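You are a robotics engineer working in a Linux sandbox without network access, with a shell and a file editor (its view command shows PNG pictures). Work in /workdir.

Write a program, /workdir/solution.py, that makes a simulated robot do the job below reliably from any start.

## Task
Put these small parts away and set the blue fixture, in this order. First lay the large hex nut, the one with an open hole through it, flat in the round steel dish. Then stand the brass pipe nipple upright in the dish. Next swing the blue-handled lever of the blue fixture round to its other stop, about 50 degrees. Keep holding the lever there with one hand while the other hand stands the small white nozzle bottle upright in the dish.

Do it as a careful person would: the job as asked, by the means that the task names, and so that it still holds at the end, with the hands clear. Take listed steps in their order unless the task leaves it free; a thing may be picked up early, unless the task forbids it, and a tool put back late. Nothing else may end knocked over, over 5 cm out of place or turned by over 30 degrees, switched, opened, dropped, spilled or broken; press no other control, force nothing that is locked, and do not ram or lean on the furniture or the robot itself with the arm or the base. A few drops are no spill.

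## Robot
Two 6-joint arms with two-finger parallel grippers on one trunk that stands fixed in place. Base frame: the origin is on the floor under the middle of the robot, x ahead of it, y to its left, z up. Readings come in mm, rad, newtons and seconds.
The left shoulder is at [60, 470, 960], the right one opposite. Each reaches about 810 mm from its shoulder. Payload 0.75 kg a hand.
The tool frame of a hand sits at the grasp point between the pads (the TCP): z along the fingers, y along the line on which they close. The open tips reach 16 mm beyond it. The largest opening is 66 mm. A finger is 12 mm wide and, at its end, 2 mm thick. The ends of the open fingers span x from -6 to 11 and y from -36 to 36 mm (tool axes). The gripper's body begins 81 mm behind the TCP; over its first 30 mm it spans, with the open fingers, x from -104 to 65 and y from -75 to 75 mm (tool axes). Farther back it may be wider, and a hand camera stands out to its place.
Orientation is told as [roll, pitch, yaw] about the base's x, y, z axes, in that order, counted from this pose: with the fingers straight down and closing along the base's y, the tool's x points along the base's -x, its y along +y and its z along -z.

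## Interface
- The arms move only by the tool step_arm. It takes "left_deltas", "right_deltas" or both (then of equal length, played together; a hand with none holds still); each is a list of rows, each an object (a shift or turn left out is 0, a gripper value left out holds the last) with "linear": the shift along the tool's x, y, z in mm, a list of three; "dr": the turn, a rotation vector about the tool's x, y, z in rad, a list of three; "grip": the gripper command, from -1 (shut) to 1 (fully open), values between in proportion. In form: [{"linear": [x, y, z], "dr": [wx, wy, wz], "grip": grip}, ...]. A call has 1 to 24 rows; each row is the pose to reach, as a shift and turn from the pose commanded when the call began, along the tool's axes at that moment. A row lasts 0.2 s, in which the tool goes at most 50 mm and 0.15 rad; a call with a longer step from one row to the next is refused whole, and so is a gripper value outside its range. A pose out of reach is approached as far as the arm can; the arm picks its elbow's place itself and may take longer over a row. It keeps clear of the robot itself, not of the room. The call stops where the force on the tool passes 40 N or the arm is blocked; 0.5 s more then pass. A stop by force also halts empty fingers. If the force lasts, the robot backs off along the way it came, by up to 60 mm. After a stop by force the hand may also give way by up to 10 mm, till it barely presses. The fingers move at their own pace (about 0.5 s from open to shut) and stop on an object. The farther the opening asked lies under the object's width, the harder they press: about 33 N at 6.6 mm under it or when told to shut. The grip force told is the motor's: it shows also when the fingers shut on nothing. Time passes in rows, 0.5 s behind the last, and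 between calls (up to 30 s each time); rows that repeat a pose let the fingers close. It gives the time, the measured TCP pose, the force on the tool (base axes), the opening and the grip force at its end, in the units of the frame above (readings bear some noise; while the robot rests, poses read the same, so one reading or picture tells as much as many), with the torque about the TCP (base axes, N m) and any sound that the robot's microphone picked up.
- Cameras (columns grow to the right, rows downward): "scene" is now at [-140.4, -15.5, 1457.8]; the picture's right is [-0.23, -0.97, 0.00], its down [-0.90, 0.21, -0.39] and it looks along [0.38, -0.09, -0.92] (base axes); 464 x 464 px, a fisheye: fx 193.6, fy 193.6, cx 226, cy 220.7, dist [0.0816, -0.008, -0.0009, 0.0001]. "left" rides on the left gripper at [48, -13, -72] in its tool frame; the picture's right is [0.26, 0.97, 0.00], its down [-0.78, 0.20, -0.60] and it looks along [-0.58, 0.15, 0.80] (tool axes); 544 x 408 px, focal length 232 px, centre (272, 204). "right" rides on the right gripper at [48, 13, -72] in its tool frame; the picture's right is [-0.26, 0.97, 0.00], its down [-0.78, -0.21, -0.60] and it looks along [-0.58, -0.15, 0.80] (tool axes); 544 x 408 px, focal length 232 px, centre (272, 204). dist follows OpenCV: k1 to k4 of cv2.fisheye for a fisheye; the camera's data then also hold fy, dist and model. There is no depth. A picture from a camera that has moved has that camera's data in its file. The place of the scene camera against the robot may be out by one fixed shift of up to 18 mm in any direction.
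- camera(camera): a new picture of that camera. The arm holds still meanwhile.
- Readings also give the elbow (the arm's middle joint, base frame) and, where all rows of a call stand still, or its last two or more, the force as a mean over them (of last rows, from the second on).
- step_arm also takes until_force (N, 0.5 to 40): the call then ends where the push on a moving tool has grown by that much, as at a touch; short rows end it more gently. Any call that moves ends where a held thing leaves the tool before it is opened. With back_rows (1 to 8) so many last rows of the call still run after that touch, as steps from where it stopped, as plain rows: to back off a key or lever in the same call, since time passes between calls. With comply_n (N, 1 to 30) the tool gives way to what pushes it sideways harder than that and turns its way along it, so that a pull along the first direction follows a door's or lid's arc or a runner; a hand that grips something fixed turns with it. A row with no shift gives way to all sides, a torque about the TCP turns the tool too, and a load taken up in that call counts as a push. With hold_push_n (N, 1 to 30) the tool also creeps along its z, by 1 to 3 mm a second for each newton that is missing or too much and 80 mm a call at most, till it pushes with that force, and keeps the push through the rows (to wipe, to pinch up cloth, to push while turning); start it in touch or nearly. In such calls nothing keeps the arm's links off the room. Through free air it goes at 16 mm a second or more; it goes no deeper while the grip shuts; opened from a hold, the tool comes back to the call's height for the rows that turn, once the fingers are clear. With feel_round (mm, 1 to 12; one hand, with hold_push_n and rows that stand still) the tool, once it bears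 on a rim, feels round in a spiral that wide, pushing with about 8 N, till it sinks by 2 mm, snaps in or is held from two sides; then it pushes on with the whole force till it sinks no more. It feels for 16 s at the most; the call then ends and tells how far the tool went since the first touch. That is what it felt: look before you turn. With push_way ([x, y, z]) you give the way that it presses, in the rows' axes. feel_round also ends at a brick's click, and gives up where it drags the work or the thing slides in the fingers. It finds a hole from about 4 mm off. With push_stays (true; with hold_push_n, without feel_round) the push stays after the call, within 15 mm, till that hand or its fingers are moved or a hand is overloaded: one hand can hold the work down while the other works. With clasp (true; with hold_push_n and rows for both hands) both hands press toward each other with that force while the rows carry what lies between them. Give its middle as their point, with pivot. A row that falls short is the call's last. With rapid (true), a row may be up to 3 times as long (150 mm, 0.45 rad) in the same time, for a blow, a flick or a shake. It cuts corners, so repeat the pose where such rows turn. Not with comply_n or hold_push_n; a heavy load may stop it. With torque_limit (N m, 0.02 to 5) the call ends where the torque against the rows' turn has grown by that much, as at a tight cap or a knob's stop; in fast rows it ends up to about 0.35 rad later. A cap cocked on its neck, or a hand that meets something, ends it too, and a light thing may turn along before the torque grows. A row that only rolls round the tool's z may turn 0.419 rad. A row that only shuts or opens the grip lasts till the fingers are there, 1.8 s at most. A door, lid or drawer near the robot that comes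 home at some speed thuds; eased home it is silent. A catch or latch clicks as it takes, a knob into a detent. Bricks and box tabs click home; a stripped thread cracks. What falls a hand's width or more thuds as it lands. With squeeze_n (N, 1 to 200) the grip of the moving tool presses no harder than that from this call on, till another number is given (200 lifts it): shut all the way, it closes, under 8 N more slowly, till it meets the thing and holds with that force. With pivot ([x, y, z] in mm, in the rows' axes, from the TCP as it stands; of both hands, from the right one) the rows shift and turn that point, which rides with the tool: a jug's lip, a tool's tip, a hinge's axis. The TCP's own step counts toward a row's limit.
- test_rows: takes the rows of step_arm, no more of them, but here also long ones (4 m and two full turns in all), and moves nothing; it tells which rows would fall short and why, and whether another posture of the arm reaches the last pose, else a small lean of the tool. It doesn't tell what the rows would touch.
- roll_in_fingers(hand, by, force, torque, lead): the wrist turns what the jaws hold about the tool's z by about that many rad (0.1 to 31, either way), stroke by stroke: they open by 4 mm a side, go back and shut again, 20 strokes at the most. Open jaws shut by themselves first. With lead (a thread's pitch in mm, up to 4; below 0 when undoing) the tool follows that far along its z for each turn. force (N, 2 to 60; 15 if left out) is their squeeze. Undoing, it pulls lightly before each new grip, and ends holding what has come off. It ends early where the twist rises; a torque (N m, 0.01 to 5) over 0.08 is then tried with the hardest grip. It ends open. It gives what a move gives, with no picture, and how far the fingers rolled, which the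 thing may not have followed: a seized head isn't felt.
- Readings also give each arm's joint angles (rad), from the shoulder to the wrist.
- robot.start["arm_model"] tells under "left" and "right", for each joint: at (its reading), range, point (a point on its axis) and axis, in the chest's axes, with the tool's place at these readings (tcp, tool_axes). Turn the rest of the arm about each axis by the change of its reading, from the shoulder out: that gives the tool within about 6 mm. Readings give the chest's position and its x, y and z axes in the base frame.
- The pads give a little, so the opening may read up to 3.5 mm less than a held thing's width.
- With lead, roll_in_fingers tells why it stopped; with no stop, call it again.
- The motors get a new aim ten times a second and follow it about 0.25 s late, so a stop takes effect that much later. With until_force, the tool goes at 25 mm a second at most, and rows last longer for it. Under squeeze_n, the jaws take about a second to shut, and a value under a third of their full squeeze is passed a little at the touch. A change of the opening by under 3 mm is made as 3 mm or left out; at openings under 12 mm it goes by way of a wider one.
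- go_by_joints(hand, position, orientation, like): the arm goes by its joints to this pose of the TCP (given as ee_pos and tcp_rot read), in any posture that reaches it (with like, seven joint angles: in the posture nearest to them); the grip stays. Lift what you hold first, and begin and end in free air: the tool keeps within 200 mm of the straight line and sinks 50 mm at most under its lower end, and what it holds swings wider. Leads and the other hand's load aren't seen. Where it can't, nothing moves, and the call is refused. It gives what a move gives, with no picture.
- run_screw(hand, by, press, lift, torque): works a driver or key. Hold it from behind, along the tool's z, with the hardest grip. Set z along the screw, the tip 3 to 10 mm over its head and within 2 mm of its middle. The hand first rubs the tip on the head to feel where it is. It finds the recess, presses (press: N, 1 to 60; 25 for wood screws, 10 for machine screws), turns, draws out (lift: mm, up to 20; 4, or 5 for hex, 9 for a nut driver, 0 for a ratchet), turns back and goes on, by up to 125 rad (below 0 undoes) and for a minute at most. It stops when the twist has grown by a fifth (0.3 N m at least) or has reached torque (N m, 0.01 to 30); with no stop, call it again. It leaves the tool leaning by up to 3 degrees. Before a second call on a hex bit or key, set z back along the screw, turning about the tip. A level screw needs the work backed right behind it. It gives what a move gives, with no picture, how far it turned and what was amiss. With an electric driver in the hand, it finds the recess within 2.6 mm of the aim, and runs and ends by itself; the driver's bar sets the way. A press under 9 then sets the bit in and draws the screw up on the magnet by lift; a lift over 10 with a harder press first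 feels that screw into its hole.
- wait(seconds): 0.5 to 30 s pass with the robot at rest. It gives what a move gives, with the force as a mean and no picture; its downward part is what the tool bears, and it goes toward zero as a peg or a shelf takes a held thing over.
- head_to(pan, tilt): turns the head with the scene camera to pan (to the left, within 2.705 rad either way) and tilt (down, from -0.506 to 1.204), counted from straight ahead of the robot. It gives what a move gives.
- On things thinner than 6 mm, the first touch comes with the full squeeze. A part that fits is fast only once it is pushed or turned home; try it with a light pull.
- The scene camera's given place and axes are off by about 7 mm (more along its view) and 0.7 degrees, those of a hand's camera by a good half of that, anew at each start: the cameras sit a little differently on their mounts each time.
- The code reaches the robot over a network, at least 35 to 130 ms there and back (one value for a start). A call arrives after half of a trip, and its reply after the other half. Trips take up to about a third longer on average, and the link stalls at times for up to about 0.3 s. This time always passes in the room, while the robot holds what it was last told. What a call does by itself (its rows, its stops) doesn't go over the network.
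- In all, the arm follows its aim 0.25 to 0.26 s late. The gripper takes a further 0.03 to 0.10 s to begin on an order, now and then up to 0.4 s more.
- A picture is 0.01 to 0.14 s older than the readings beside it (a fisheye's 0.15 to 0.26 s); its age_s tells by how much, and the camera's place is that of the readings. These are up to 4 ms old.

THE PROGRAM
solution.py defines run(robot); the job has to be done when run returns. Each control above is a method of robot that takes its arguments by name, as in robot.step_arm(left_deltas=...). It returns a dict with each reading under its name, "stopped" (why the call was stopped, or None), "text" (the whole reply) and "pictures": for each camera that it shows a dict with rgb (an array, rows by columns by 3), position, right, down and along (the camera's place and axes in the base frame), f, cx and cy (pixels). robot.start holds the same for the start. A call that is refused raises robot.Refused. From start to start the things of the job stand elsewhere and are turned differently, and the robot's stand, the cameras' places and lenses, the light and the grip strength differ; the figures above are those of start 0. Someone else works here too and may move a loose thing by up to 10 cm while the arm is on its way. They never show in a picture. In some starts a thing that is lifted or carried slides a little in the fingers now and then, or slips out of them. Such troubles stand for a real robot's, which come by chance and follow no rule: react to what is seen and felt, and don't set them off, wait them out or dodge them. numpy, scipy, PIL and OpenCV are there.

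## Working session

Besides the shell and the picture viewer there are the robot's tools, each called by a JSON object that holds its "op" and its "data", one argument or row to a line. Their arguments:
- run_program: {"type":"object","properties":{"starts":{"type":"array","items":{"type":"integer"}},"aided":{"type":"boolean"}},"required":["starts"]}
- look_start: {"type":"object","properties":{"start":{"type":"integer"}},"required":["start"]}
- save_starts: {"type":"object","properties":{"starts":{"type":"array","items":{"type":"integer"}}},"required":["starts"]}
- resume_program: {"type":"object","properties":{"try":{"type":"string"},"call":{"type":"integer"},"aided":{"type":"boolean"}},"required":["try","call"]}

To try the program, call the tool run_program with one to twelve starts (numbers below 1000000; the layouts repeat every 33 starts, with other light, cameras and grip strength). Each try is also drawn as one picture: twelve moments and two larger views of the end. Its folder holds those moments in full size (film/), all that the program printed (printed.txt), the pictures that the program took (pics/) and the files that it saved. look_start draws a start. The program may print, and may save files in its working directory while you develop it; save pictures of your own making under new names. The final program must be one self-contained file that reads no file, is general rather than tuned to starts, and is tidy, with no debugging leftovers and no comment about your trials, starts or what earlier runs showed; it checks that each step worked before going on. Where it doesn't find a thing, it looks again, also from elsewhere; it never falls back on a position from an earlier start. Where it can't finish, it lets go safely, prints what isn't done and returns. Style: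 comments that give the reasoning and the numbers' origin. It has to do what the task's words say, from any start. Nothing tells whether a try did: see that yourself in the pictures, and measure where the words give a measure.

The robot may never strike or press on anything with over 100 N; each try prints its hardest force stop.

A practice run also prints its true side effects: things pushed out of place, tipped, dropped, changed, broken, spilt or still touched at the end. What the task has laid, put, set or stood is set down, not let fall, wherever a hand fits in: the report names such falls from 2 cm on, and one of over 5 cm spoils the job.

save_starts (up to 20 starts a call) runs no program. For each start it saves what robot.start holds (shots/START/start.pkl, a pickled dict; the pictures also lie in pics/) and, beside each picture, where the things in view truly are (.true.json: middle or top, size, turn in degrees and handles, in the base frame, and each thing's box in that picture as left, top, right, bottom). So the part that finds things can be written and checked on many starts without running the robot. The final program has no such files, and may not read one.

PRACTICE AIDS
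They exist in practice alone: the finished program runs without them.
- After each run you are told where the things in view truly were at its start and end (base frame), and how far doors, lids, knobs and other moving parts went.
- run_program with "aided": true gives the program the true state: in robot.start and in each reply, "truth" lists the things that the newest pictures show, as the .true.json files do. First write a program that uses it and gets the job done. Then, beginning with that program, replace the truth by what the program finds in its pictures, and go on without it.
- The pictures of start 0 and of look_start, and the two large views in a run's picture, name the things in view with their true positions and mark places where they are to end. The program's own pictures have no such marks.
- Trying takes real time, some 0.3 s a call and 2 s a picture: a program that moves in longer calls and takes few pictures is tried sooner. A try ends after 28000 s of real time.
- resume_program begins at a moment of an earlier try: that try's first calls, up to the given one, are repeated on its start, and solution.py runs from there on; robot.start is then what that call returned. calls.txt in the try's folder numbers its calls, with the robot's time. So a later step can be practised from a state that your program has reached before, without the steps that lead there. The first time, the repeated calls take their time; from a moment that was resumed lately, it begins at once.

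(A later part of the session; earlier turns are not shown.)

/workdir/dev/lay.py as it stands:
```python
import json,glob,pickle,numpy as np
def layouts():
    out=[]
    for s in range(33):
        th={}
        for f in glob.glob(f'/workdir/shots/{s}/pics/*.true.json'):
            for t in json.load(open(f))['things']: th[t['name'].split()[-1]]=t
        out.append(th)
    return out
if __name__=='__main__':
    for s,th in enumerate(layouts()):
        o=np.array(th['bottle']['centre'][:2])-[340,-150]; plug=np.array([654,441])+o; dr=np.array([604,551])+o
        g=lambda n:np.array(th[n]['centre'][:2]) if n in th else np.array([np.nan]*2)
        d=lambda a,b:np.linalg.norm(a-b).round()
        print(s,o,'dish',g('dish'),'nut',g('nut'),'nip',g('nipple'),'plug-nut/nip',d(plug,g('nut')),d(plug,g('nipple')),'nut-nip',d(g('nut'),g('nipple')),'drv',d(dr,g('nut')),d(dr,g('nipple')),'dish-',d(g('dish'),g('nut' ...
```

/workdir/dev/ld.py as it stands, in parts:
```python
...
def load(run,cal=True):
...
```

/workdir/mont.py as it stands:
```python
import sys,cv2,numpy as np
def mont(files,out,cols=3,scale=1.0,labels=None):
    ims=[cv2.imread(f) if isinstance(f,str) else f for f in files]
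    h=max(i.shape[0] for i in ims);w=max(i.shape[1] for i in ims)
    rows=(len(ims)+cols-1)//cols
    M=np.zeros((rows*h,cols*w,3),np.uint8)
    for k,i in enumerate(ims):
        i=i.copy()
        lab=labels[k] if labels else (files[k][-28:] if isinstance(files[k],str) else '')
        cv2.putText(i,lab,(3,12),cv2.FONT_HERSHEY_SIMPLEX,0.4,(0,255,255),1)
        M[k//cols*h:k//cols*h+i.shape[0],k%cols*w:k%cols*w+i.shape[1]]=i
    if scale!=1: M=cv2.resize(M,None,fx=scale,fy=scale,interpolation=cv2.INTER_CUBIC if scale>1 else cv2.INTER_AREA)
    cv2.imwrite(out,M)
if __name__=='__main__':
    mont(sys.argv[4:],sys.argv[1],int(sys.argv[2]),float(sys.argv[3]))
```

```bash
cd /workdir; cat src/p5*.py; sed -n 1,200p src/p6*.py
```

```text
# --------------------------------------------------------------------------------------
# Moving an arm. Poses are true ones; the calibration and the joints' friction are allowed for.
# --------------------------------------------------------------------------------------

FAST, CARRY, SLOW = 32.0, 20.0, 6.0  # mm a row of 0.2 s


class Arm:
    def __init__(self, robot, side):
        self.robot, self.side = robot, side
        self.calibration = Calibration(side)
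        self.take(robot.start)
        self.command = self.reading.copy()
        self.lead = np.zeros(6)  # command minus reading, midway between a joint's two ways of moving
        self.stopped = None  # why the last call was stopped

    def take(self, reply):
        self.reading = np.array(reply[self.side + "_joint angles"])[[0, 1, 3, 4, 5, 6]] * JOINT_SIGN[self.side]
        self.opening = reply[self.side + "_width"]

    @property
    def pose(self):
        joints = self.reading + self.calibration.offsets(self.reading)
        return unwound(self.side, as_pose(*forward(self.side, joints)[:2]))

    def look(self):
        return View(self.robot.camera(camera=self.side)["pictures"][self.side], self.calibration, self.opening)

    def readings_at(self, poses):
        q = inverse(self.side, poses[:, :3], tool_axes(poses))
        return q - self.calibration.offsets(q)

    def friction(self, q):
        """How far each joint trails its command while it moves; the shoulder's grows with its load."""
        band = np.tile([0.003, 0.0, 0.008, 0.006, 0.005, 0.006], (len(q), 1))
        band[:, 1] = 0.010 + 0.011 * length((forward(self.side, q)[3] - SHOULDER[self.side])[:, :2]) / 550
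        return band

    def follow(self, poses, step, opening=None):
        """Goes through the poses in straight legs. False if the robot stopped the move."""
        for _ in range(10):
            path = spread_out([self.pose, *poses], step)
            if self.play(path, step, opening):
                return True
            # With the arm nearly straight, friction alone reads as 35 to 40 N, so such a stop means no touch.
            if "force" not in self.stopped or length(forward(self.side, self.reading)[3] - SHOULDER[self.side]) < 578:
                break
            distances = length((path - self.pose)[:, :3])
            poses = path[min(np.argmax(distances < distances.min() + 3) + 1, len(path) - 1):]
        return False

    def play(self, path, step, opening):
        if step > SLOW:  # the last row is split, so that the arm does not swing past its aim
            path = np.r_[path[:-1], path[-2] + (path[-1] - path[-2]) * np.array([[0.55], [0.85], [1.0]])]
        q = self.readings_at(path)
        q += (self.reading - q[0]) * np.linspace(1, 0, len(q))[:, None]
        band = self.friction(q)
        # Each joint is commanded ahead by its friction, in the way in which it is to move.
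        way = np.clip((self.command - self.reading - self.lead) / band[0], -1, 1)
        turned_at, commands = q[0], []
        for target, width in zip(q[1:], band[1:]):
            moves = np.abs(target - turned_at) > 0.0015
            way = np.where(moves, np.sign(target - turned_at), way)
            turned_at = np.where(moves, target, turned_at)
            commands.append(target + self.lead + way * width)
        before = self.reading
        if not self.send(commands, opening):
            return False
        # What is left over is the arm's sag. It changes slowly; a sudden change is more likely a touch.
        trail = self.command - self.reading
        moved = (np.abs(way) == 1) & (np.abs(self.reading - before) > 0.003)
        lead = np.where(moved, trail - way * band[-1], np.clip(self.lead, trail - band[-1], trail + band[-1]))
        self.lead += np.clip(lead - self.lead, -0.012, 0.012)
        return True

    def push(self, poses):
        """Adds the way from the first pose through the others to the command, wherever the arm
        has got to. That keeps the joints' friction as it is, and is meant for moves in touch."""
        q = self.readings_at(spread_out(poses, SLOW))
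        return self.send(self.command + q[1:] - q[0])

    def relax(self):
        """Takes all strain out of the joints."""
        return self.send([self.reading + self.lead])

    def send(self, commands, opening=None, **options):
        """Plays joint commands as step_arm rows."""
        queue = []
        for a, b in zip([self.command, *commands], commands):
            (p, axes, _, _), (p_next, axes_next, _, _) = forward(self.side, a), forward(self.side, b)
            angle = Rotation.from_matrix(axes.T @ axes_next).magnitude()
            count = int(max(length(p_next - p) / 44, angle / 0.11)) + 1  # within a row's 50 mm and 0.15 rad
            queue += [a + (b - a) * (k + 1) / count for k in range(count)]
        for start in range(0, len(queue), 24):
            chunk = np.array(queue[start:start + 24])
            origin, axes, _, _ = forward(self.side, self.command)
            tcps, aims, _, _ = forward(self.side, chunk)
            turns = Rotation.from_matrix(axes.T @ aims).as_rotvec()
            rows = [{"linear": shift.tolist(), "dr": dr.tolist()} for shift, dr in zip((tcps - origin) @ axes, turns)]
            if opening is not None:
                rows[0]["grip"] = float(np.clip(2 * opening / FULL_OPENING - 1, -1, 1))
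            reply = self.robot.step_arm(**{self.side + "_deltas": rows}, **options)
            self.take(reply)
            self.command = chunk[-1]
            self.stopped = reply["stopped"]
            if self.stopped:  # the robot has dropped the old command
                self.command = self.reading.copy()
                return False
        return True

    def miss(self, pose):
        """How far the hand is from a grasp. Sideways counts half, as the fingers centre the thing."""
        return length((self.pose - pose)[:3] @ tool_axes(pose) * [1, 0.5, 1])

    def settle(self, pose):
        """Corrects what friction has left of the way to a grasp; True if the pads (12 mm wide) will meet the thing.
        The hand comes anew along its fingers, because the arm errs the same way on the same path."""
        for tolerance in (3.0, 3.5, 4.0, 4.5, 5.0):
            if not tolerance < self.miss(pose) < 15:  # farther off, something is in the way
                break
            self.follow([backed_off(pose, 22), pose], SLOW)
        return self.miss(pose) < 5

    def grip(self, opening, squeeze=200):
        """Opens or shuts to a width, and waits till the fingers are there."""
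        return self.send([self.command] * 4, opening, squeeze_n=squeeze)


# --------------------------------------------------------------------------------------
# The job. The left hand moves the parts and the right hand works the lever.
# --------------------------------------------------------------------------------------

# A sweep of the left camera over the bench, with the hand 160 mm or more above it. The first
# poses keep near the robot; the others are taken only as far as the room then allows.
NEAR_SWEEP = np.array([[310, 190, 1110, -0.9, 0.2], [270, 390, 1100, -0.5, 0.1], [300, 280, 1090, -0.5, 0.25],
                       [390, 270, 1060, -0.2, 0.55], [400, 370, 1040, 0.1, 0.8], [400, 420, 1050, 0.55, 1.1]])
FAR_SWEEP = np.array([[480, 290, 1060, 0.9, 1.1], [520, 290, 1040, 0.3, 0.7]])
# The same for the right camera, over the end of the bench on that side.
LEVER_SWEEP = np.array([[480, -300, 1120, -0.6, 0], [480, -420, 1120, -0.6, 0], [540, -200, 1120, -0.6, 0.0]])
# Looks at the lever from differing sides: the aim along and across it, the hand's yaw against it, tilt and distance.
LEVER_LOOKS = [(70, 60, 0.5, 0.35, 190), (70, -60, 0.3, 0.2, 200), (90, 0, 0.8, 0.35, 120), (110, 0, 0, 0.15, 120)]
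LEVER_GRIP, LEVER_WIDTH = 120.0, 28.0  # where the blue grip's middle is from the pivot, and its thickness
SWING = np.radians(50)
# Ratings. From near by, a thing mostly rates over SURE, a look-alike never; but in a blurred picture both
# lie about 0.4. A look-alike then rates under CONFIRMED when the same place is seen from another side.
SURE, LIKELY, CONFIRMED = 0.55, 0.3, 0.35
STILL_THERE = 0.24  # half hidden by the fingers a thing still rates 0.3, and the place that it has left under 0.1
LEVER_SURE = 0.6  # the lever rates over 0.8, and the fixture's blue edges under 0.5
PAD_GIVE = 3.5  # the opening reads up to this much less than the width of what is held
ATTEMPTS = 7


class Setback(Exception):
    """Something did not go as planned."""


def leeway(shape, place, shift):
    """How far each number of a place may be off, if its position is off by about that much."""
    if is_upright(place):
        return [shift, shift, shift / 2, 0, 0, 0.12 * (len(shape.spins) > 1)]
    return [shift, shift, shift / 2, 0.1, 0.08, 0]


class Job:
    def __init__(self, robot):
        self.left, self.right = Arm(robot, "left"), Arm(robot, "right")
        self.room = Room(self.left.calibration)
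        self.overview = []  # the pictures of the first sweep
        self.hold = None  # what the left hand carries
        self.lost = {}  # where a thing was last known to be, while it is missing
        self.set_down = []  # the parts that the hand has put in the dish
        self.lever = None  # its place as last seen by the right camera
        self.lever_rest = np.inf  # its azimuth before the swing, once that is measured

    # ---- Looking round

    def survey(self):
        """Calibrates both arms and finds the dish and what stands in the way."""
        arm, calibration = self.left, self.left.calibration
        # Drawing back first keeps the hand away from the tall things on the bench's left.
        way = [np.r_[min(arm.pose[0], 300), arm.pose[1:3], 0, 0]]
        for pose in NEAR_SWEEP:
            if not arm.follow(way + [pose], FAST, FULL_OPENING):
                raise Setback("the left arm is blocked")
            way = []
            self.overview.append(arm.look())
        calibration.find_mount(self.overview)
        for view in self.overview:
            calibration.add(view)
        if not calibration.matches:
            raise Setback("the bench can't be made out")
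        self.note_driver(self.overview[3:])
        for pose in FAR_SWEEP:
            if self.room.route(arm.pose, pose, arm.opening):
                self.travel(pose)
                self.overview.append(arm.look())
                calibration.add(self.overview[-1])
        self.room.blocks = []
        self.note_driver(self.overview[3:])
        for view in self.overview:
            self.room.map_clutter(view)
        self.find_fixture()
        self.find(DISH)

    def note_driver(self, views):
        rating, place = max((find_driver(view, self.room.bench) for view in views), key=lambda match: match[0])
        if rating > LIKELY:
            self.room.add_driver(place)

    def find_fixture(self):
        """Finds the lever, and with it the fixture. The right camera sees little bare bench, so that
        arm is calibrated on the lever, whose ends have to lie at the same level spots in all pictures."""
        arm, calibration = self.right, self.right.calibration
        calibration.level_guess, calibration.spread[-1] = self.room.bench + LEVER_HEIGHT, 2.0
        for pose in LEVER_SWEEP:
            arm.follow([pose], FAST, FULL_OPENING)
            views = [arm.look()]
            rating, self.lever = find_lever(views[0], calibration.level)
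            if rating > LEVER_SURE:
                break
        else:
            raise Setback("the lever can't be found")
        for along, across, yaw, tilt, distance in LEVER_LOOKS:
            aim = np.r_[self.pivot[:2], calibration.level] + turn(2, self.lever[3]) @ [along, across, 0]
            arm.follow([backed_off(np.r_[aim, self.lever[3] + yaw, tilt], distance)], FAST)
            views.append(arm.look())
        calibration.find_mount(views)
        for _ in range(2):
            calibration.views, ends = [], []
            for view in views:
                view.update()
                rating, place = find_lever(view, calibration.level)
                if rating > LEVER_SURE and length((place - self.lever)[:2]) < 60 and abs(wrap(place[3] - self.lever[3])) < 0.3:
                    calibration.views.append(view)
                    ends.append(view.project(place[:3] + np.outer([-0.5, 0.5], LEVER.height * body_axes(place)[:, 2])))
            calibration.matches = [(i, ends[i], j, ends[j]) for i, j in itertools.combinations(range(len(ends)), 2)]
            if calibration.matches:
                calibration.solve()
        self.sight_lever(120)
        self.lever_rest = self.lever[3]
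        self.room.add_fixture(self.pivot, self.lever_rest)

    def look_at(self, point, distance, unlike=None):
        """A picture of a place from about that distance, or None if the hand can't get near."""
        pose = self.room.vantage(point, distance, self.left.opening, self.hold, unlike)
        if pose is None or self.room.route(self.left.pose, pose, self.left.opening, self.hold) is None:
            return None
        self.travel(pose)
        view = self.left.look()
        if not self.hold:
            self.room.map_clutter(view)
        return view

    def best_match(self, shape, view, rests, within):
        """(rating, place) of the best match that lies within some distance of the camera."""
        found = [match for height, on_floor in self.room.floors()[:1 if shape is DISH else None]
                 for match in search(shape, view, rests(height), lambda p: on_floor(p) & (length(p - view.place) < within))]
        return max(found, key=lambda match: match[0], default=(0, None))

    def haunts(self, shape):
        """Places to look for a thing: where it was, where the first sweep hints at it, then everywhere."""
        last = self.room.things.pop(shape, self.lost.get(shape))
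        if last is not None:
            self.lost[shape] = last
            yield last[:3]
            # It may have been moved by up to 100 mm, or have rolled as far.
            yield from last[:3] + 90 * heading(bearing(SHOULDER["left"] - last[:3]) + np.array([0, 2, -2]) * SIXTH)
        if shape is BOTTLE:  # it belongs on the fixture
            yield from (middle + (half[2] + 30) * UP for middle, _, half in self.room.ledges[:1])
        hints = sorted((self.best_match(shape, view, shape.upright, 800) for view in self.overview), key=lambda match: -match[0])
        yield from (place[:3] for rating, place in hints if rating > LIKELY - 0.05)
        yield from (middle + half[2] * UP for middle, _, half in self.room.ledges)
        for k, x in enumerate((330, 480, 630, 760)):
            yield from (np.array([x, y, self.room.bench]) for y in range(-50, 560, 150)[::(-1) ** k])

    def find(self, shape):
        """Looks about until the thing shows plainly from near by, or fairly well from two sides, and notes its place."""
        distance = 170 if shape is DISH else 125
        seen, doubted = [], []
        for aim in self.haunts(shape):
            if any(length((aim - other)[:2]) < 35 for other in seen):
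                continue
            seen.append(aim)
            view = self.look_at(aim, distance)
            while view is not None:
                rating, place = self.best_match(shape, view, shape.upright, 420)
                if rating < SURE and shape is not DISH:
                    rating, place = max((rating, place), self.best_match(shape, view, shape.lying, 330), key=lambda match: match[0])
                if rating > SURE and length((place[:3] - aim)[:2]) < 70:
                    return self.note(shape, place)
                if rating < LIKELY or sum(length((place - other)[:2]) < 35 for other in doubted) > 1:
                    break
                doubted.append(place)
                aim, view = place[:3], self.look_at(place, distance, view)
                if view is not None:
                    place = refine(shape, [view], place, leeway(shape, place, 4))
                    if rating_at(shape, view, place) > CONFIRMED:
                        return self.note(shape, place)
        raise Setback(f"the {shape.name} can't be found")

    def note(self, shape, place):
        """Takes over a thing's new place; what stands in the dish goes along with it."""
        old = self.room.things.get(shape, self.lost.get(shape))
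        if shape is DISH and old is not None:
            for part in self.set_down:
                if part in self.room.things:
                    self.room.things[part][:3] += (place - old)[:3]
        self.room.things[shape] = place

    def track(self, shape, views, shift, needed=CONFIRMED):
        """Measures a thing again near its known place. False if it is not to be seen there."""
        place = self.room.things[shape]
        place = refine(shape, views, place, leeway(shape, place, shift))
        # Against a bright or coloured background its own colour may not show; the outline will do then.
        seen = max(fit_at(shape, views[-1], place), rating_at(shape, views[-1], place)) > needed
        if seen:
            self.note(shape, place)
        return seen

    # ---- Moving the parts

    def move(self, way, step):
        """Moves the left hand, and makes sure that it got there and still has what it carried."""
        arrived = self.left.follow(way, step)
        if self.hold and self.left.opening < self.hold.width - PAD_GIVE:
            # The fingers get time to shut: they may have caught the part again at a thinner spot.
            part = self.hold.part
            self.left.grip(0, part.squeeze)
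```

```bash
cd /workdir; sed -n 200,500p src/p6*.py
```

```text
            self.left.grip(0, part.squeeze)
            if self.left.opening < 2:
                self.lost[part], self.hold = self.hold.place(self.left.pose), None
                self.lost[part][2] = self.room.bench + part.radius
                raise Setback(f"the {part.name} slipped out of the fingers")
            self.hold.width = self.left.opening
            self.measure_hold(self.left.look())
        if not arrived:
            raise Setback("the left arm was stopped")

    def travel(self, goal):
        way = self.room.route(self.left.pose, goal, self.left.opening, self.hold)
        if way is None:
            raise Setback("there is no free way for the left hand")
        self.move(way, CARRY if self.hold else FAST)

    def pick_up(self, part):
        arm, opening = self.left, 2 * part.reach + 20
        planned = self.room.things[part]
        grasp = self.room.grasp(part, planned, opening)
        if grasp is None:
            raise Setback(f"the hand can't get at the {part.name}")
        first, hold = grasp
        self.travel(backed_off(first, 110))
        arm.grip(opening)
        # The part is measured anew from ever nearer, so that the arm's errors drop out.
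        views = []
        for distance, step, shift in ((45, CARRY, 6), (0, SLOW, 3), (0, SLOW, 2)):
            views.append(arm.look())
            if not self.track(part, views[-2:], shift, STILL_THERE):
                raise Setback(f"the {part.name} is not where it was")
            place = self.room.things[part]
            pose = first + np.r_[0, 0, 0, (place - planned)[3] + hold.by_flats * (place - planned)[5], 0]
            pose[:3] = place[:3] - tool_axes(pose) @ hold.offset
            if length((arm.pose - pose)[:3]) > 8:
                self.move([backed_off(pose, distance + 25), backed_off(pose, distance)], step)
        if not arm.settle(pose):
            raise Setback(f"the hand did not get to the {part.name}")
        arm.grip(0, part.squeeze)
        if not hold.width - PAD_GIVE < arm.opening < hold.width * HEXAGON.max() + 2:
            raise Setback(f"the fingers got no proper grip on the {part.name}")
        self.hold = Hold(part, arm.opening, arm.pose, self.room.things.pop(part))
        if part in self.set_down:
            self.set_down.remove(part)
        self.move([lifted(pose)], SLOW)
        self.measure_hold(arm.look())

    def measure_hold(self, view):
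        """Sees how the part sits in the fingers now, for it may have slid or turned."""
        hold, pose = self.hold, as_pose(view.tcp, view.tool)
        before = hold.place(pose)
        # It slides downward, and by less than a pad's length if it is still held.
        slid = before - np.arange(25)[:, None] * np.r_[UP, 0, 0, 0]
        place = slid[Template(hold.part, view, before, 100).fit(slid, 4).argmax()]
        place = refine(hold.part, [view], place, [2, 2, 2, 0, 0.08, 0.12 * (len(hold.part.spins) > 1)])
        # Much of the part is hidden, so only a clearly better fit counts as a change.
        if fit_at(hold.part, view, place) > max(fit_at(hold.part, view, before) + 0.08, LIKELY):
            self.hold = Hold(hold.part, hold.width, pose, place)

    def hover(self, spot, yaw, lean):
        """Brings the part 14 mm above a spot, measuring the dish and the hold on the way down.
        Returns the pose that sets it down, or None if the plan no longer holds."""
        in_dish = self.room.in_dish(spot)
        for height, shift in ((55, 8), (14, 3)):
            goal = raised(self.hold.poses(spot, yaw, lean), height)
            if height > DISH.height:
                self.travel(goal)
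            else:
                self.move([goal], SLOW)
            view = self.left.look()
            self.measure_hold(view)
            if in_dish:
                before = self.room.things[DISH]
                if self.track(DISH, [view], shift, STILL_THERE):
                    spot = spot + (self.room.things[DISH] - before)[:3]
                elif height > DISH.height:
                    self.find(DISH)
                    return None
            pose = self.hold.poses(spot, yaw, lean)
            if self.room.cost(pose[None], self.hold.release_opening)[0] > BLOCKED:
                return None
        return pose

    def put_down(self, use_dish=True):
        """Sets the held part down, in the dish if the grip allows, and draws back."""
        arm, part = self.left, self.hold.part
        for _ in range(4):
            disposal = self.room.disposal(self.hold, use_dish)
            if disposal is None:
                raise Setback(f"there is no room to put the {part.name} down")
            pose = self.hover(*disposal[1:])
            if pose is not None:
                break
        else:
            raise Setback(f"the {part.name} can't be brought to its place")
        self.lower(pose)
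        self.let_go()
        if self.room.in_dish(disposal[1]):
            self.set_down.append(part)

    def lower(self, pose):
        """Goes down till the part rests. The force reading is mostly friction, but the arm is soft
        (about 1 N a mm), so a touch shows as the hand staying behind its command."""
        arm = self.left
        self.move([raised(pose, -1)], SLOW)
        for _ in range(5):
            before = arm.pose
            if not arm.push([before, raised(before, -3)]) or before[2] - arm.pose[2] < 1.2:
                break
        arm.relax()

    def let_go(self):
        arm, hold, self.hold = self.left, self.hold, None
        pose = arm.pose
        self.room.things[hold.part] = hold.place(pose)
        arm.grip(hold.release_opening)
        self.move([backed_off(pose, 36)], SLOW)
        self.move([backed_off(pose, 100)], CARRY)

    def is_put_away(self, part):
        place = self.room.things.get(part)
        return part in self.set_down and place is not None and is_upright(place) and self.room.in_dish(place, 2 - part.radius)

    def check_dish(self):
        """Looks whether all that was put in the dish rests there as it should."""
        self.left.grip(FULL_OPENING)
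        view = self.look_at(self.room.things[DISH], 120) or self.left.look()
        if not self.track(DISH, [view], 6):
            self.find(DISH)
        for part in self.set_down:
            if part in self.room.things:
                self.room.things[part][4] = 0  # the question is whether it is upright
            if part not in self.room.things or not self.track(part, [view], 4):
                self.find(part)

    def back_out(self):
        """After a setback: frees the hand and lifts it, without letting anything fall."""
        arm = self.left
        arm.relax()
        if not self.hold:
            arm.grip(max(arm.opening, 50))
        low = over(self.room.bench + 90, arm.pose[2]) > 0 or self.room.cost(arm.pose[None], arm.opening)[0] > BLOCKED / 4
        if low:
            arm.follow([backed_off(arm.pose, 50)], SLOW)

    def put_away(self, *parts):
        """Sees to it that these parts rest upright in the dish, in this order."""
        trouble = None
        for _ in range(ATTEMPTS):
            try:
                if DISH not in self.room.things:
                    self.find(DISH)
                left_over = [part for part in parts if not self.is_put_away(part)]
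                if left_over and not self.hold:
                    self.find(left_over[0])
                    self.pick_up(left_over[0])
                if self.hold:
                    self.put_down()
                self.check_dish()
                if all(map(self.is_put_away, parts)):
                    return
            except Setback as setback:
                trouble = setback
                self.back_out()
        raise Setback(trouble or "it would not stay upright in the dish")

    # ---- The lever

    @property
    def pivot(self):
        """Taken at the height of the grip, which is what the hand has to meet."""
        grip = self.lever[:3] + (LEVER_GRIP - HUB_TO_LEVER) * body_axes(self.lever)[:, 2]
        return grip - LEVER_GRIP * heading(self.lever[3])

    def lever_pose(self, azimuth):
        """The right hand's pose across the blue grip when the lever points that way."""
        yaw = min(azimuth, self.lever_rest + SWING)  # turning on past the stop would only twist the pads on the grip
        pose = np.r_[self.pivot + LEVER_GRIP * heading(azimuth), yaw, 0.35]  # the tilt shortens the arm's reach
        pose[:3] -= tool_axes(pose)[:, 2] * 6  # the pads still span the grip's thickest line, and the tips clear the bench
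        return pose

    def sight_lever(self, distance):
        """Measures the lever from straight behind its grasp, or failing that from farther back."""
        for back in (distance, 160, 220):
            self.right.follow([backed_off(self.lever_pose(self.lever[3]), back)], CARRY)
            view = self.right.look()
            place = refine(LEVER, [view], self.lever, [4, 4, 3, 0.03, 0.02, 0])
            rating, place = max((rating_at(LEVER, view, place), place), find_lever(view, self.right.calibration.level),
                                key=lambda match: match[0])
            if rating > LEVER_SURE:
                self.lever = place
                return
        raise Setback("the lever can't be seen")

    def holds_lever(self):
        return LEVER_WIDTH - 7 < self.right.opening < LEVER_WIDTH + 5  # the pads give; its bare rod is 17 mm thick

    def take_lever(self):
        arm = self.right
        for _ in range(3):
            arm.grip(LEVER_WIDTH + 24)
            self.sight_lever(120)
            self.sight_lever(50)
            pose = self.lever_pose(self.lever[3])
            if arm.follow([pose], SLOW) and arm.settle(pose):
                arm.grip(0, 16)  # light, so that the pads can creep along it as it turns
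                if self.holds_lever():
                    return
        raise Setback("the lever can't be gripped")

    def swing_lever(self):
        """Turns the lever to its other stop and leaves the hand holding it there."""
        arm = self.right
        self.take_lever()
        start = self.lever[3]
        gripped_at = bearing(arm.pose[:3] - self.pivot)

        def azimuth():
            return start + wrap(bearing(arm.pose[:3] - self.pivot) - gripped_at)

        def arc(a, b):
            return [self.lever_pose(angle) for angle in np.linspace(a, b, 2 + int(abs(b - a) / 0.08))]

        # Seen from above it turns counter-clockwise, toward the bench. The last part goes in steps
        # of 3 degrees (6 mm), until the hand falls behind: that presses on the stop with under 10 N.
        nearly = self.lever_rest + SWING - 0.14
        for _ in range(3):
            if azimuth() > nearly or arm.follow(arc(azimuth(), nearly)[1:], SLOW):
                break
        for _ in range(9):
            before = azimuth()
            if not arm.push(arc(before, before + 0.05)):
                arm.follow(arc(azimuth(), azimuth() + 0.04)[1:], SLOW)
            if azimuth() - before < 0.015 and azimuth() - self.lever_rest > SWING - 0.1:
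                break
        else:
            raise Setback("the lever did not come to its stop")
        if not self.holds_lever():
            raise Setback("the lever slipped out of the fingers")
        # A light push of 3 mm stays, to hold it against the stop.
        self.lever = np.r_[self.pivot + HUB_TO_LEVER * heading(azimuth()), azimuth(), np.pi / 2, 0]
        arm.relax()
        arm.push(arc(self.lever[3], self.lever[3] + 0.025))

    def release_lever(self):
        self.right.relax()
        self.right.grip(LEVER_WIDTH + 24)
        self.right.follow([backed_off(self.right.pose, 36)], SLOW)
        self.sight_lever(120)

    def leave_lever(self):
        """Lets the lever go and sees to it that it stays at its stop; its angle is measured to within a degree."""
        for _ in range(3):
            self.release_lever()
            if self.lever[3] - self.lever_rest > SWING - np.radians(2):
                return
            self.swing_lever()
        raise Setback("the lever does not stay at its stop")

    # ---- Giving up

    def free_left_hand(self):
        if self.hold:
            self.put_down(use_dish=False)

    def free_right_hand(self):
        if self.right.opening < LEVER_WIDTH + 5:
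            self.release_lever()


def run(robot):
    job = Job(robot)
    steps = [("finding the things", job.survey),
             ("laying the nut in the dish", lambda: job.put_away(NUT)),
             ("standing the nipple in the dish", lambda: job.put_away(NUT, NIPPLE)),
             ("swinging the lever", job.swing_lever),
             ("standing the bottle in the dish", lambda: job.put_away(NUT, NIPPLE, BOTTLE)),
             ("leaving the lever at its stop", job.leave_lever)]
    for number, (_, step) in enumerate(steps):
        try:
            step()
        except (Setback, robot.Refused) as trouble:
            print(f"Stopped: {trouble}. Not done: {', '.join(name for name, _ in steps[number:])}.")
            break
    else:
        print("The nut, the nipple and the bottle are in the dish, and the lever is at its other stop.")
    for free in (job.free_left_hand, job.free_right_hand):
        try:
            free()
        except (Setback, robot.Refused) as trouble:
            print(f"While letting go: {trouble}.")
```

```bash
cd /workdir; ls runs | tail -20; cat dev/g.sh; echo; cat dev/d2.py; grep -n "GRASP\|SETBACK\|DROP\|HOVER" runs/017_start46/trace.txt | cut -c1-220; echo; grep -n "GRASP\|SETBACK\|DROP\|HOVER" runs/017_start49/trace.txt | cut -c1-220; echo;  grep -n "GRASP\|SETBACK\|DROP\|HOVER" runs/017_start53/trace.txt | cut -c1-220
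```

```text
015_start34
015_start36
015_start38
015_start9
016_start33
016_start35
016_start37
016_start39
016_start40
016_start42
016_start43
016_start44
017_start46
017_start47
017_start48
017_start49
017_start50
017_start51
017_start52
017_start53
awk -v a=$2 -v b=$3 '$1>=a && $1<=b' /workdir/runs/$1/trace.txt | cut -c1-${4:-140}

exec(open('/workdir/dev/ld.py').read())
exec(open('/workdir/dev/lay.py').read().split("if __name__")[0])
pl=lambda p:'[%.0f %.0f %.0f %.0f %.0f]'%(*p[:3],*np.degrees(p[3:]))
for s,th in enumerate(layouts()):
    if 'nut' not in th or 'nipple' not in th: continue
    if len(sys.argv)>1 and str(s) not in sys.argv[1:]: continue
    o=np.r_[np.array(th['bottle']['centre'][:2])-[340,-150],0]
    R=Room(Calibration('left')); R.roughness[:]=0
    cv2.circle(R.roughness,CLUTTER_GRID.cell(np.array([654,441,0])+o).astype(int).tolist(),14,9,-1)
    R.add_driver(np.r_[np.array([613,547,901])+o,0,0,np.radians(-22)]); R.add_fixture(np.array([475,-350,896])+o,LEVER_REST)
    for sh in (DISH,NUT,NIPPLE,BOTTLE): R.things[sh]=np.r_[th[sh.name]['centre'],0,0,np.radians(th[sh.name]['yaw'])+ (SIXTH/2)].astype(float)
    at=np.array([400,300,1040,0,0.3]); t0=time.time(); out=[]
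    for part in (NUT,NIPPLE,BOTTLE):
        op=2*part.reach+20
        v=R.vantage(R.things[part],130,66); 
        w0=v is not None and R.route(at,v,66) is not None
        g=R.grasp(part,R.things[part],op)
        if g is None: out.append(part.name+' NOGRASP'); continue
        pose,hold=g; c=R.cost(pose[None],op,ignore=part)[0]
        w1=R.route(v,backed_off(pose,110),66) is not None
        R.things.pop(part)
        d=R.disposal(hold); p=hold.poses(*d[1:])
        w2=R.route(lifted(pose),raised(p,55),hold.width,hold)
        R.things[part]=hold.place(p); at=backed_off(p,100)
        out.append('%s%s %s w%d c%.0f d%.0f %s'%(part.name[:3],'' if w0 and w1 and w2 else ' NOWAY%d%d%d'%(w0,w1,bool(w2)),'%.0f/%.0f'%(np.degrees(pose[3]),np.degrees(pose[4])),hold.width,c,d[0],'' if not w2 else 'h%.0f x%.0f'%(max(w[2] for w in w2)-p[2],min(hold.place(w)[0] for w in w2)-o[0])))
    print(s,' | '.join(out),'%.0fs'%(time.time()-t0),flush=True)
27:32 t64 GRASP nut ('[543.4 345.4 903.2 | 27 14]', 32, 'cost 8.2', 'disp 4.8')
33:37 t72 SETBACK the nut is not where it was
41:44 t84 GRASP nut ('[624.6 376.2 903.6 | -16 14]', 32, 'cost 7.0', 'disp 4.8')
62:58 t104 HOVER [406.2 183.1 905.3 | -25 14] cost 6.6
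76:69 t132 GRASP nipple ('[791.8 441.1 928.9 | 4 54]', 20, 'cost 4.1', 'disp 11.5')
89:80 t151 DROP at [604.3 351.4 1047.6 | -2 1 35]
93:84 t156 SETBACK the nipple slipped out of the fingers
102:90 t174 GRASP nipple ('[713.1 301.3 902.6 | 23 49]', 27, 'cost 13.5', 'disp 15.4')
121:106 t199 HOVER [529.7 446.9 902.3 | 88 49] cost 8.4
136:118 t222 GRASP nipple ('[531.6 447.5 902.5 | 87 49]', 27, 'cost 7.8', 'disp 15.1')
155:132 t255 HOVER [530.4 449.0 901.0 | 88 49] cost 13.6
171:145 t279 GRASP nipple ('[532.0 447.8 902.8 | 84 52]', 27, 'cost 8.2', 'disp 12.6')
190:161 t320 HOVER [530.3 446.8 902.0 | 88 52] cost 11.5
205:173 t344 GRASP nipple ('[529.4 446.0 902.7 | 86 52]', 27, 'cost 8.4', 'disp 12.1')
224:187 t379 HOVER [530.2 447.4 903.8 | 88 52] cost 5.6
242:201 t416 GRASP nipple ('[532.0 447.3 903.0 | 86 49]', 27, 'cost 6.3', 'disp 13.9')
261:216 t446 HOVER [530.1 445.9 902.1 | 88 49] cost 9.2
276:228 t470 GRASP nipple ('[531.5 446.1 902.6 | 85 52]', 27, 'cost 9.0', 'disp 12.1')
295:242 t505 HOVER [529.6 446.4 900.0 | 88 52] cost 21.7
307:253 t526 SETBACK the nipple slipped out of the fingers

29:32 t62 GRASP nut ('[659.3 217.1 902.8 | 6 34]', 32, 'cost 4.7', 'disp 8.0')
50:46 t82 HOVER [480.3 293.8 907.5 | 23 34] cost 5.1
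68:59 t121 GRASP nipple ('[730.6 403.9 928.1 | 19 43]', 20, 'cost 0.1', 'disp 1.5')
82:70 t137 DROP at [691.2 390.8 963.3 | 20 -0 -12]
86:74 t143 SETBACK the nipple slipped out of the fingers
95:80 t157 GRASP nipple None
96:80 t157 SETBACK the hand can't get at the nipple
105:86 t174 GRASP nipple None
106:86 t174 SETBACK the hand can't get at the nipple
115:93 t194 GRASP nipple None
116:93 t194 SETBACK the hand can't get at the nipple
125:100 t214 GRASP nipple None
126:100 t214 SETBACK the hand can't get at the nipple
135:107 t233 GRASP nipple None
136:107 t233 SETBACK the hand can't get at the nipple
145:114 t254 GRASP nipple None
146:114 t254 SETBACK the hand can't get at the nipple
148:117 t260 SETBACK the hand can't get at the nipple

27:32 t62 GRASP nut ('[690.2 441.4 905.6 | -5 26]', 32, 'cost 4.1', 'disp 5.6')
48:46 t82 HOVER [384.9 419.0 907.3 | 21 25] cost 6.5
62:57 t108 GRASP nipple ('[619.2 458.9 912.7 | 17 11]', 27, 'cost 0.0', 'disp 0.1')
83:71 t129 HOVER [373.5 368.6 913.0 | 12 11] cost 0.0
114:99 t175 GRASP bottle ('[335.6 -47.2 1006.7 | -60 26]', 28, 'cost 0.0', 'disp 0.3')
127:112 t196 DROP at [334.7 171.2 1016.2 | -37 -1 61]
131:116 t201 SETBACK the bottle slipped out of the fingers
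140:122 t220 GRASP bottle None
141:122 t220 SETBACK the hand can't get at the bottle
147:126 t224 GRASP bottle None
148:126 t224 SETBACK the hand can't get at the bottle
154:130 t240 GRASP bottle None
155:130 t240 SETBACK the hand can't get at the bottle
161:134 t256 GRASP bottle None
162:134 t256 SETBACK the hand can't get at the bottle
168:138 t272 GRASP bottle None
169:138 t272 SETBACK the hand can't get at the bottle
175:142 t289 GRASP bottle None
176:142 t289 SETBACK the hand can't get at the bottle
178:144 t305 SETBACK the hand can't get at the bottle
```

```bash
cd /workdir; cat dev/ld.py | head -70; cat dev/lay.py; for r in runs/01[2-7]_*; do grep -l "slipped out" $r/trace.txt; done
```

```text
import pickle,time,sys,glob,os
sys.path.insert(0,'/workdir')
from mont import mont
exec(''.join(open(f).read() for f in sorted(glob.glob('/workdir/src/p[1-6]*.py'))))
np.set_printoptions(precision=1,suppress=True,linewidth=200)
def load(run,cal=True):
    log=pickle.load(open(f'/workdir/runs/{run}/log.pkl','rb'))
    C={h:Calibration(h) for h in ('left','right')}; V={'left':[],'right':[],'scene':[]}; T={}; last=None
    for i,e in enumerate(log):
        n,k,r=e[:3]
        if 'left_width' in r: last=r
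        for t in r.get('truth') or []: T[t['name']]=t
        if n=='camera':
            for h,p in r['pictures'].items():
                if h not in C: continue
                v=View(p,C[h],last[h+'_width']); v.truth=dict(T); v.call=i; V[h].append(v)
    for h in C:
        if h=='right': C[h].level_guess=C['left'].level; C[h].spread[10]=3
        if V[h]:
            C[h].find_mount([v for v in V[h] if v.opening>65][:4])
            for v in V[h]:
                if cal and v.opening>44: C[h].add(v)
            for v in V[h]: v.update()
    return C,V,T
def canvas(v,s=1,gamma=0.7):
    im=(255*(v.rgb[...,::-1]/255.)**gamma).astype(np.uint8)
    return cv2.resize(im,None,fx=s,fy=s,interpolation=cv2.INTER_CUBIC)
def line(im,v,X,col=(0,255,0)):
    X=np.array(X,float); s=im.shape[1]/v.size[0]
    X=np.concatenate([a+(b-a)*np.linspace(0,1,6)[:,None] for a,b in zip(X,X[1:])])
    if (((X-v.place)@v.axes)[:,2]<10).any(): return
    u=(v.project(X)+.5)*s-.5
    cv2.polylines(im,[np.round(u*8).astype(np.int32)],False,col,1,cv2.LINE_AA,3)
def circ(c,r,n=36,ph=0): return np.array(c,float)+r*heading(np.linspace(0,2*np.pi,n+1)+ph)
def box(im,v,lo,hi,o=(0,0,0),yaw=0,col=(0,255,0)):
    c=np.array([[lo[0],lo[1]],[hi[0],lo[1]],[hi[0],hi[1]],[lo[0],hi[1]],[lo[0],lo[1]]],float)
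    f=lambda X:np.array(X)@turn(2,yaw).T+o
    for z in (lo[2],hi[2]): line(im,v,f(np.c_[c,np.full(5,z)]),col)
    for p in c[:4]: line(im,v,f([[*p,lo[2]],[*p,hi[2]]]),col)
def tri(obs):
    A=np.zeros((3,3));b=np.zeros(3)
    for v,uv in obs:
        d=v.axes@np.r_[(np.array(uv)-v.centre)/v.focal,1]; d/=length(d); M=np.eye(3)-np.outer(d,d); A+=M; b+=M@v.place
    X=np.linalg.solve(A,b); return X,np.array([length(v.project(X)-uv) for v,uv in obs])
def draw(im,v,shape,place,col=(0,255,0),n=150):
    s=im.shape[1]/v.size[0]
    p,d=shape.outline(place,v.place,n); u=(v.project(place[:3]+p@body_axes(place).T)+.5)*s-.5
    for x,y in u:
        if abs(x)<1e4 and abs(y)<1e4: cv2.circle(im,(int(x*8),int(y*8)),6,col,-1,cv2.LINE_AA,3)
def crop(v,shape,place,size=270,txt='',zoom=0.75):
    uv=v.project(place[:3]); h=max(231/((place[:3]-v.place)@v.axes[:,2])*max(shape.radius*2.4,shape.height)*zoom,8); s=size/(2*h)
    M=np.array([[s,0,size/2-s*uv[0]],[0,s,size/2-s*uv[1]]])
    im=cv2.warpAffine(canvas(v),M,(size,size),flags=cv2.INTER_CUBIC)
    p,d=shape.outline(place,v.place,150); u=(v.project(place[:3]+p@body_axes(place).T)-uv)*s+size/2
    for x,y in u:
        if abs(x)<1e4 and abs(y)<1e4: cv2.circle(im,(int(x*8),int(y*8)),7,(0,255,0),-1,cv2.LINE_AA,3)
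    cv2.putText(im,txt,(3,size-6),0,0.4,(0,255,255)); return im
def tr(v,key):
    t=[t for n,t in v.truth.items() if key in n]
    return t[0] if t else None
_cache={}
def cload(run):
    f=f'/workdir/dev/cache_{run}.pkl'
    if os.path.exists(f): return pickle.load(open(f,'rb'))
    r=load(run); pickle.dump(r,open(f,'wb')); return r
import json,glob,pickle,numpy as np
def layouts():
    out=[]
    for s in range(33):
        th={}
        for f in glob.glob(f'/workdir/shots/{s}/pics/*.true.json'):
            for t in json.load(open(f))['things']: th[t['name'].split()[-1]]=t
        out.append(th)
    return out
if __name__=='__main__':
    for s,th in enumerate(layouts()):
        o=np.array(th['bottle']['centre'][:2])-[340,-150]; plug=np.array([654,441])+o; dr=np.array([604,551])+o
        g=lambda n:np.array(th[n]['centre'][:2]) if n in th else np.array([np.nan]*2)
        d=lambda a,b:np.linalg.norm(a-b).round()
        print(s,o,'dish',g('dish'),'nut',g('nut'),'nip',g('nipple'),'plug-nut/nip',d(plug,g('nut')),d(plug,g('nipple')),'nut-nip',d(g('nut'),g('nipple')),'drv',d(dr,g('nut')),d(dr,g('nipple')),'dish-',d(g('dish'),g('nut')),d(g('dish'),g('nipple')))
runs/014_start23/trace.txt
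runs/014_start30/trace.txt
runs/015_start38/trace.txt
runs/016_start33/trace.txt
runs/016_start35/trace.txt
runs/016_start37/trace.txt
runs/016_start39/trace.txt
runs/016_start40/trace.txt
runs/016_start43/trace.txt
runs/016_start44/trace.txt
runs/017_start46/trace.txt
runs/017_start47/trace.txt
runs/017_start48/trace.txt
runs/017_start49/trace.txt
runs/017_start50/trace.txt
runs/017_start51/trace.txt
runs/017_start52/trace.txt
runs/017_start53/trace.txt
```

```bash
cd /workdir; cat > dev/k1.py <<'E'
import pickle,glob,re,sys
import numpy as np
for f in sorted(glob.glob('runs/01[2-9]_*/trace.txt')+glob.glob('runs/02*/trace.txt')):
    L=open(f).read().splitlines()
    for l in L:
        if 'slipped out' in l and ('nipple' in l or 'bottle' in l):
            c=int(l.split()[0]); name='nipple' if 'nipple' in l else 'bottle'
            log=pickle.load(open(f.replace('trace.txt','log.pkl'),'rb'))
            forced=any('DROP' in x and abs(int(x.split()[0])-c)<6 for x in L)
            print(f.split('/')[1],c,name,'forced' if forced else 'NATURAL',log[c][2]['left_ee_pos'])
            for e in log[c:c+12]:
                t=[t for t in e[2].get('truth') or [] if name in t['name']]
                if t: print('    ',t[0]); break
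            if not forced:
                for e in log[c-2:c+1]: print('      ',e[0],e[2]['t'],e[2]['left_ee_pos'],e[2]['left_width'],e[2].get('stopped'),e[2].get('sound'))
E
python3 dev/k1.py | cut -c1-260
```

```text
014_start23 67 nipple NATURAL [636.5, 362.9, 1027.6]
     {'name': 'brass pipe nipple', 'centre': [614.0, 390.0, 893.0], 'size': [31.0, 27.0, 46.0], 'yaw': 44.0, 'tilt': 90, 'foot_top_z': [873.0, 914.0]}
       step_arm 116.8 [690.3, 350.4, 929.7] 15.4 None NoneTraceback (most recent call last):
  File "/workdir/dev/k1.py", line 15, in <module>
    for e in log[c-2:c+1]: print('      ',e[0],e[2]['t'],e[2]['left_ee_pos'],e[2]['left_width'],e[2].get('stopped'),e[2].get('sound'))
                                               ~~~~^^^^^
KeyError: 't'
```

```bash
cd /workdir; sed -i "s/for e in log\[c-2:c+1\]: print.*/for e in log[c-4:c+1]: print('      ',e[0],*[e[2].get(k) for k in ('t','left_ee_pos','left_width','stopped','sound')])/" dev/k1.py; python3 dev/k1.py | sed "s/'name': '[a-z ]*', //; s/'size': [^]]*\], //" | cut -c1-200
```

```text
014_start23 67 nipple NATURAL [636.5, 362.9, 1027.6]
     {'centre': [614.0, 390.0, 893.0], 'yaw': 44.0, 'tilt': 90, 'foot_top_z': [873.0, 914.0]}
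       camera None None None None None
       step_arm 115.3 [699.5, 346.4, 918.6] 15.4 None None
       step_arm 116.8 [690.3, 350.4, 929.7] 15.4 None None
       camera None None None None None
       step_arm 119.3 [636.5, 362.9, 1027.6] 0.0 stopped in row 6 (left hand): the held thing left the tool; the commanded pose is now the measured one None
015_start38 68 nipple NATURAL [702.6, 431.6, 1003.0]
     {'centre': [742.0, 434.0, 903.0], 'yaw': -179.0, 'tilt': 0, 'foot_top_z': [880.0, 926.0]}
       step_arm 107.1 [770.4, 427.6, 930.8] 19.1 None None
       step_arm 108.5 [764.9, 427.4, 941.7] 19.1 None None
       camera None None None None None
       step_arm 110.8 [702.4, 431.6, 1002.7] 0.0 stopped in row 5 (left hand): the held thing left the tool; the commanded pose is now the measured one None
       step_arm 112.2 [702.6, 431.6, 1003.0] 0.0 None None
015_start38 85 nipple NATURAL [670.7, 425.7, 977.2]
     {'centre': [663.0, 426.0, 893.0], 'yaw': 78.0, 'tilt': 90, 'foot_top_z': [873.0, 914.0]}
       step_arm 130.6 [741.7, 433.9, 914.2] 26.2 None None
       step_arm 132.0 [734.1, 434.9, 927.0] 26.2 None None
       camera None None None None None
       step_arm 134.7 [670.6, 425.7, 977.1] 0.0 stopped in row 6 (left hand): the held thing left the tool; the commanded pose is now the measured one None
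       step_arm 136.1 [670.7, 425.7, 977.2] 0.0 None None
016_start33 72 nipple forced [364.6, 82.2, 965.7]
     {'centre': [417.0, 87.0, 907.0], 'yaw': -60.0, 'tilt': 180, 'foot_top_z': [884.0, 930.0]}
016_start35 116 bottle forced [355.7, 246.8, 1015.3]
     {'centre': [359.0, 298.0, 898.0], 'yaw': 165.0, 'tilt': 90, 'foot_top_z': [880.0, 916.0]}
016_start37 128 bottle forced [357.5, 419.8, 983.2]
     {'centre': [360.0, 421.0, 921.0], 'yaw': 155.0, 'tilt': 0, 'foot_top_z': [884.0, 959.0]}
016_start39 130 bottle forced [368.1, 292.9, 1024.8]
     {'centre': [365.0, 276.0, 917.0], 'yaw': 113.0, 'tilt': 0, 'foot_top_z': [880.0, 955.0]}
017_start46 84 nipple forced [598.8, 350.1, 1074.1]
     {'centre': [718.0, 307.0, 893.0], 'yaw': 113.0, 'tilt': 90, 'foot_top_z': [880.0, 907.0]}Traceback (most recent call last):
  File "/workdir/dev/k1.py", line 10, in <module>
    print(f.split('/')[1],c,name,'forced' if forced else 'NATURAL',log[c][2]['left_ee_pos'])
                                                                   ~~~~~~~~~^^^^^^^^^^^^^^^
KeyError: 'left_ee_pos'
```

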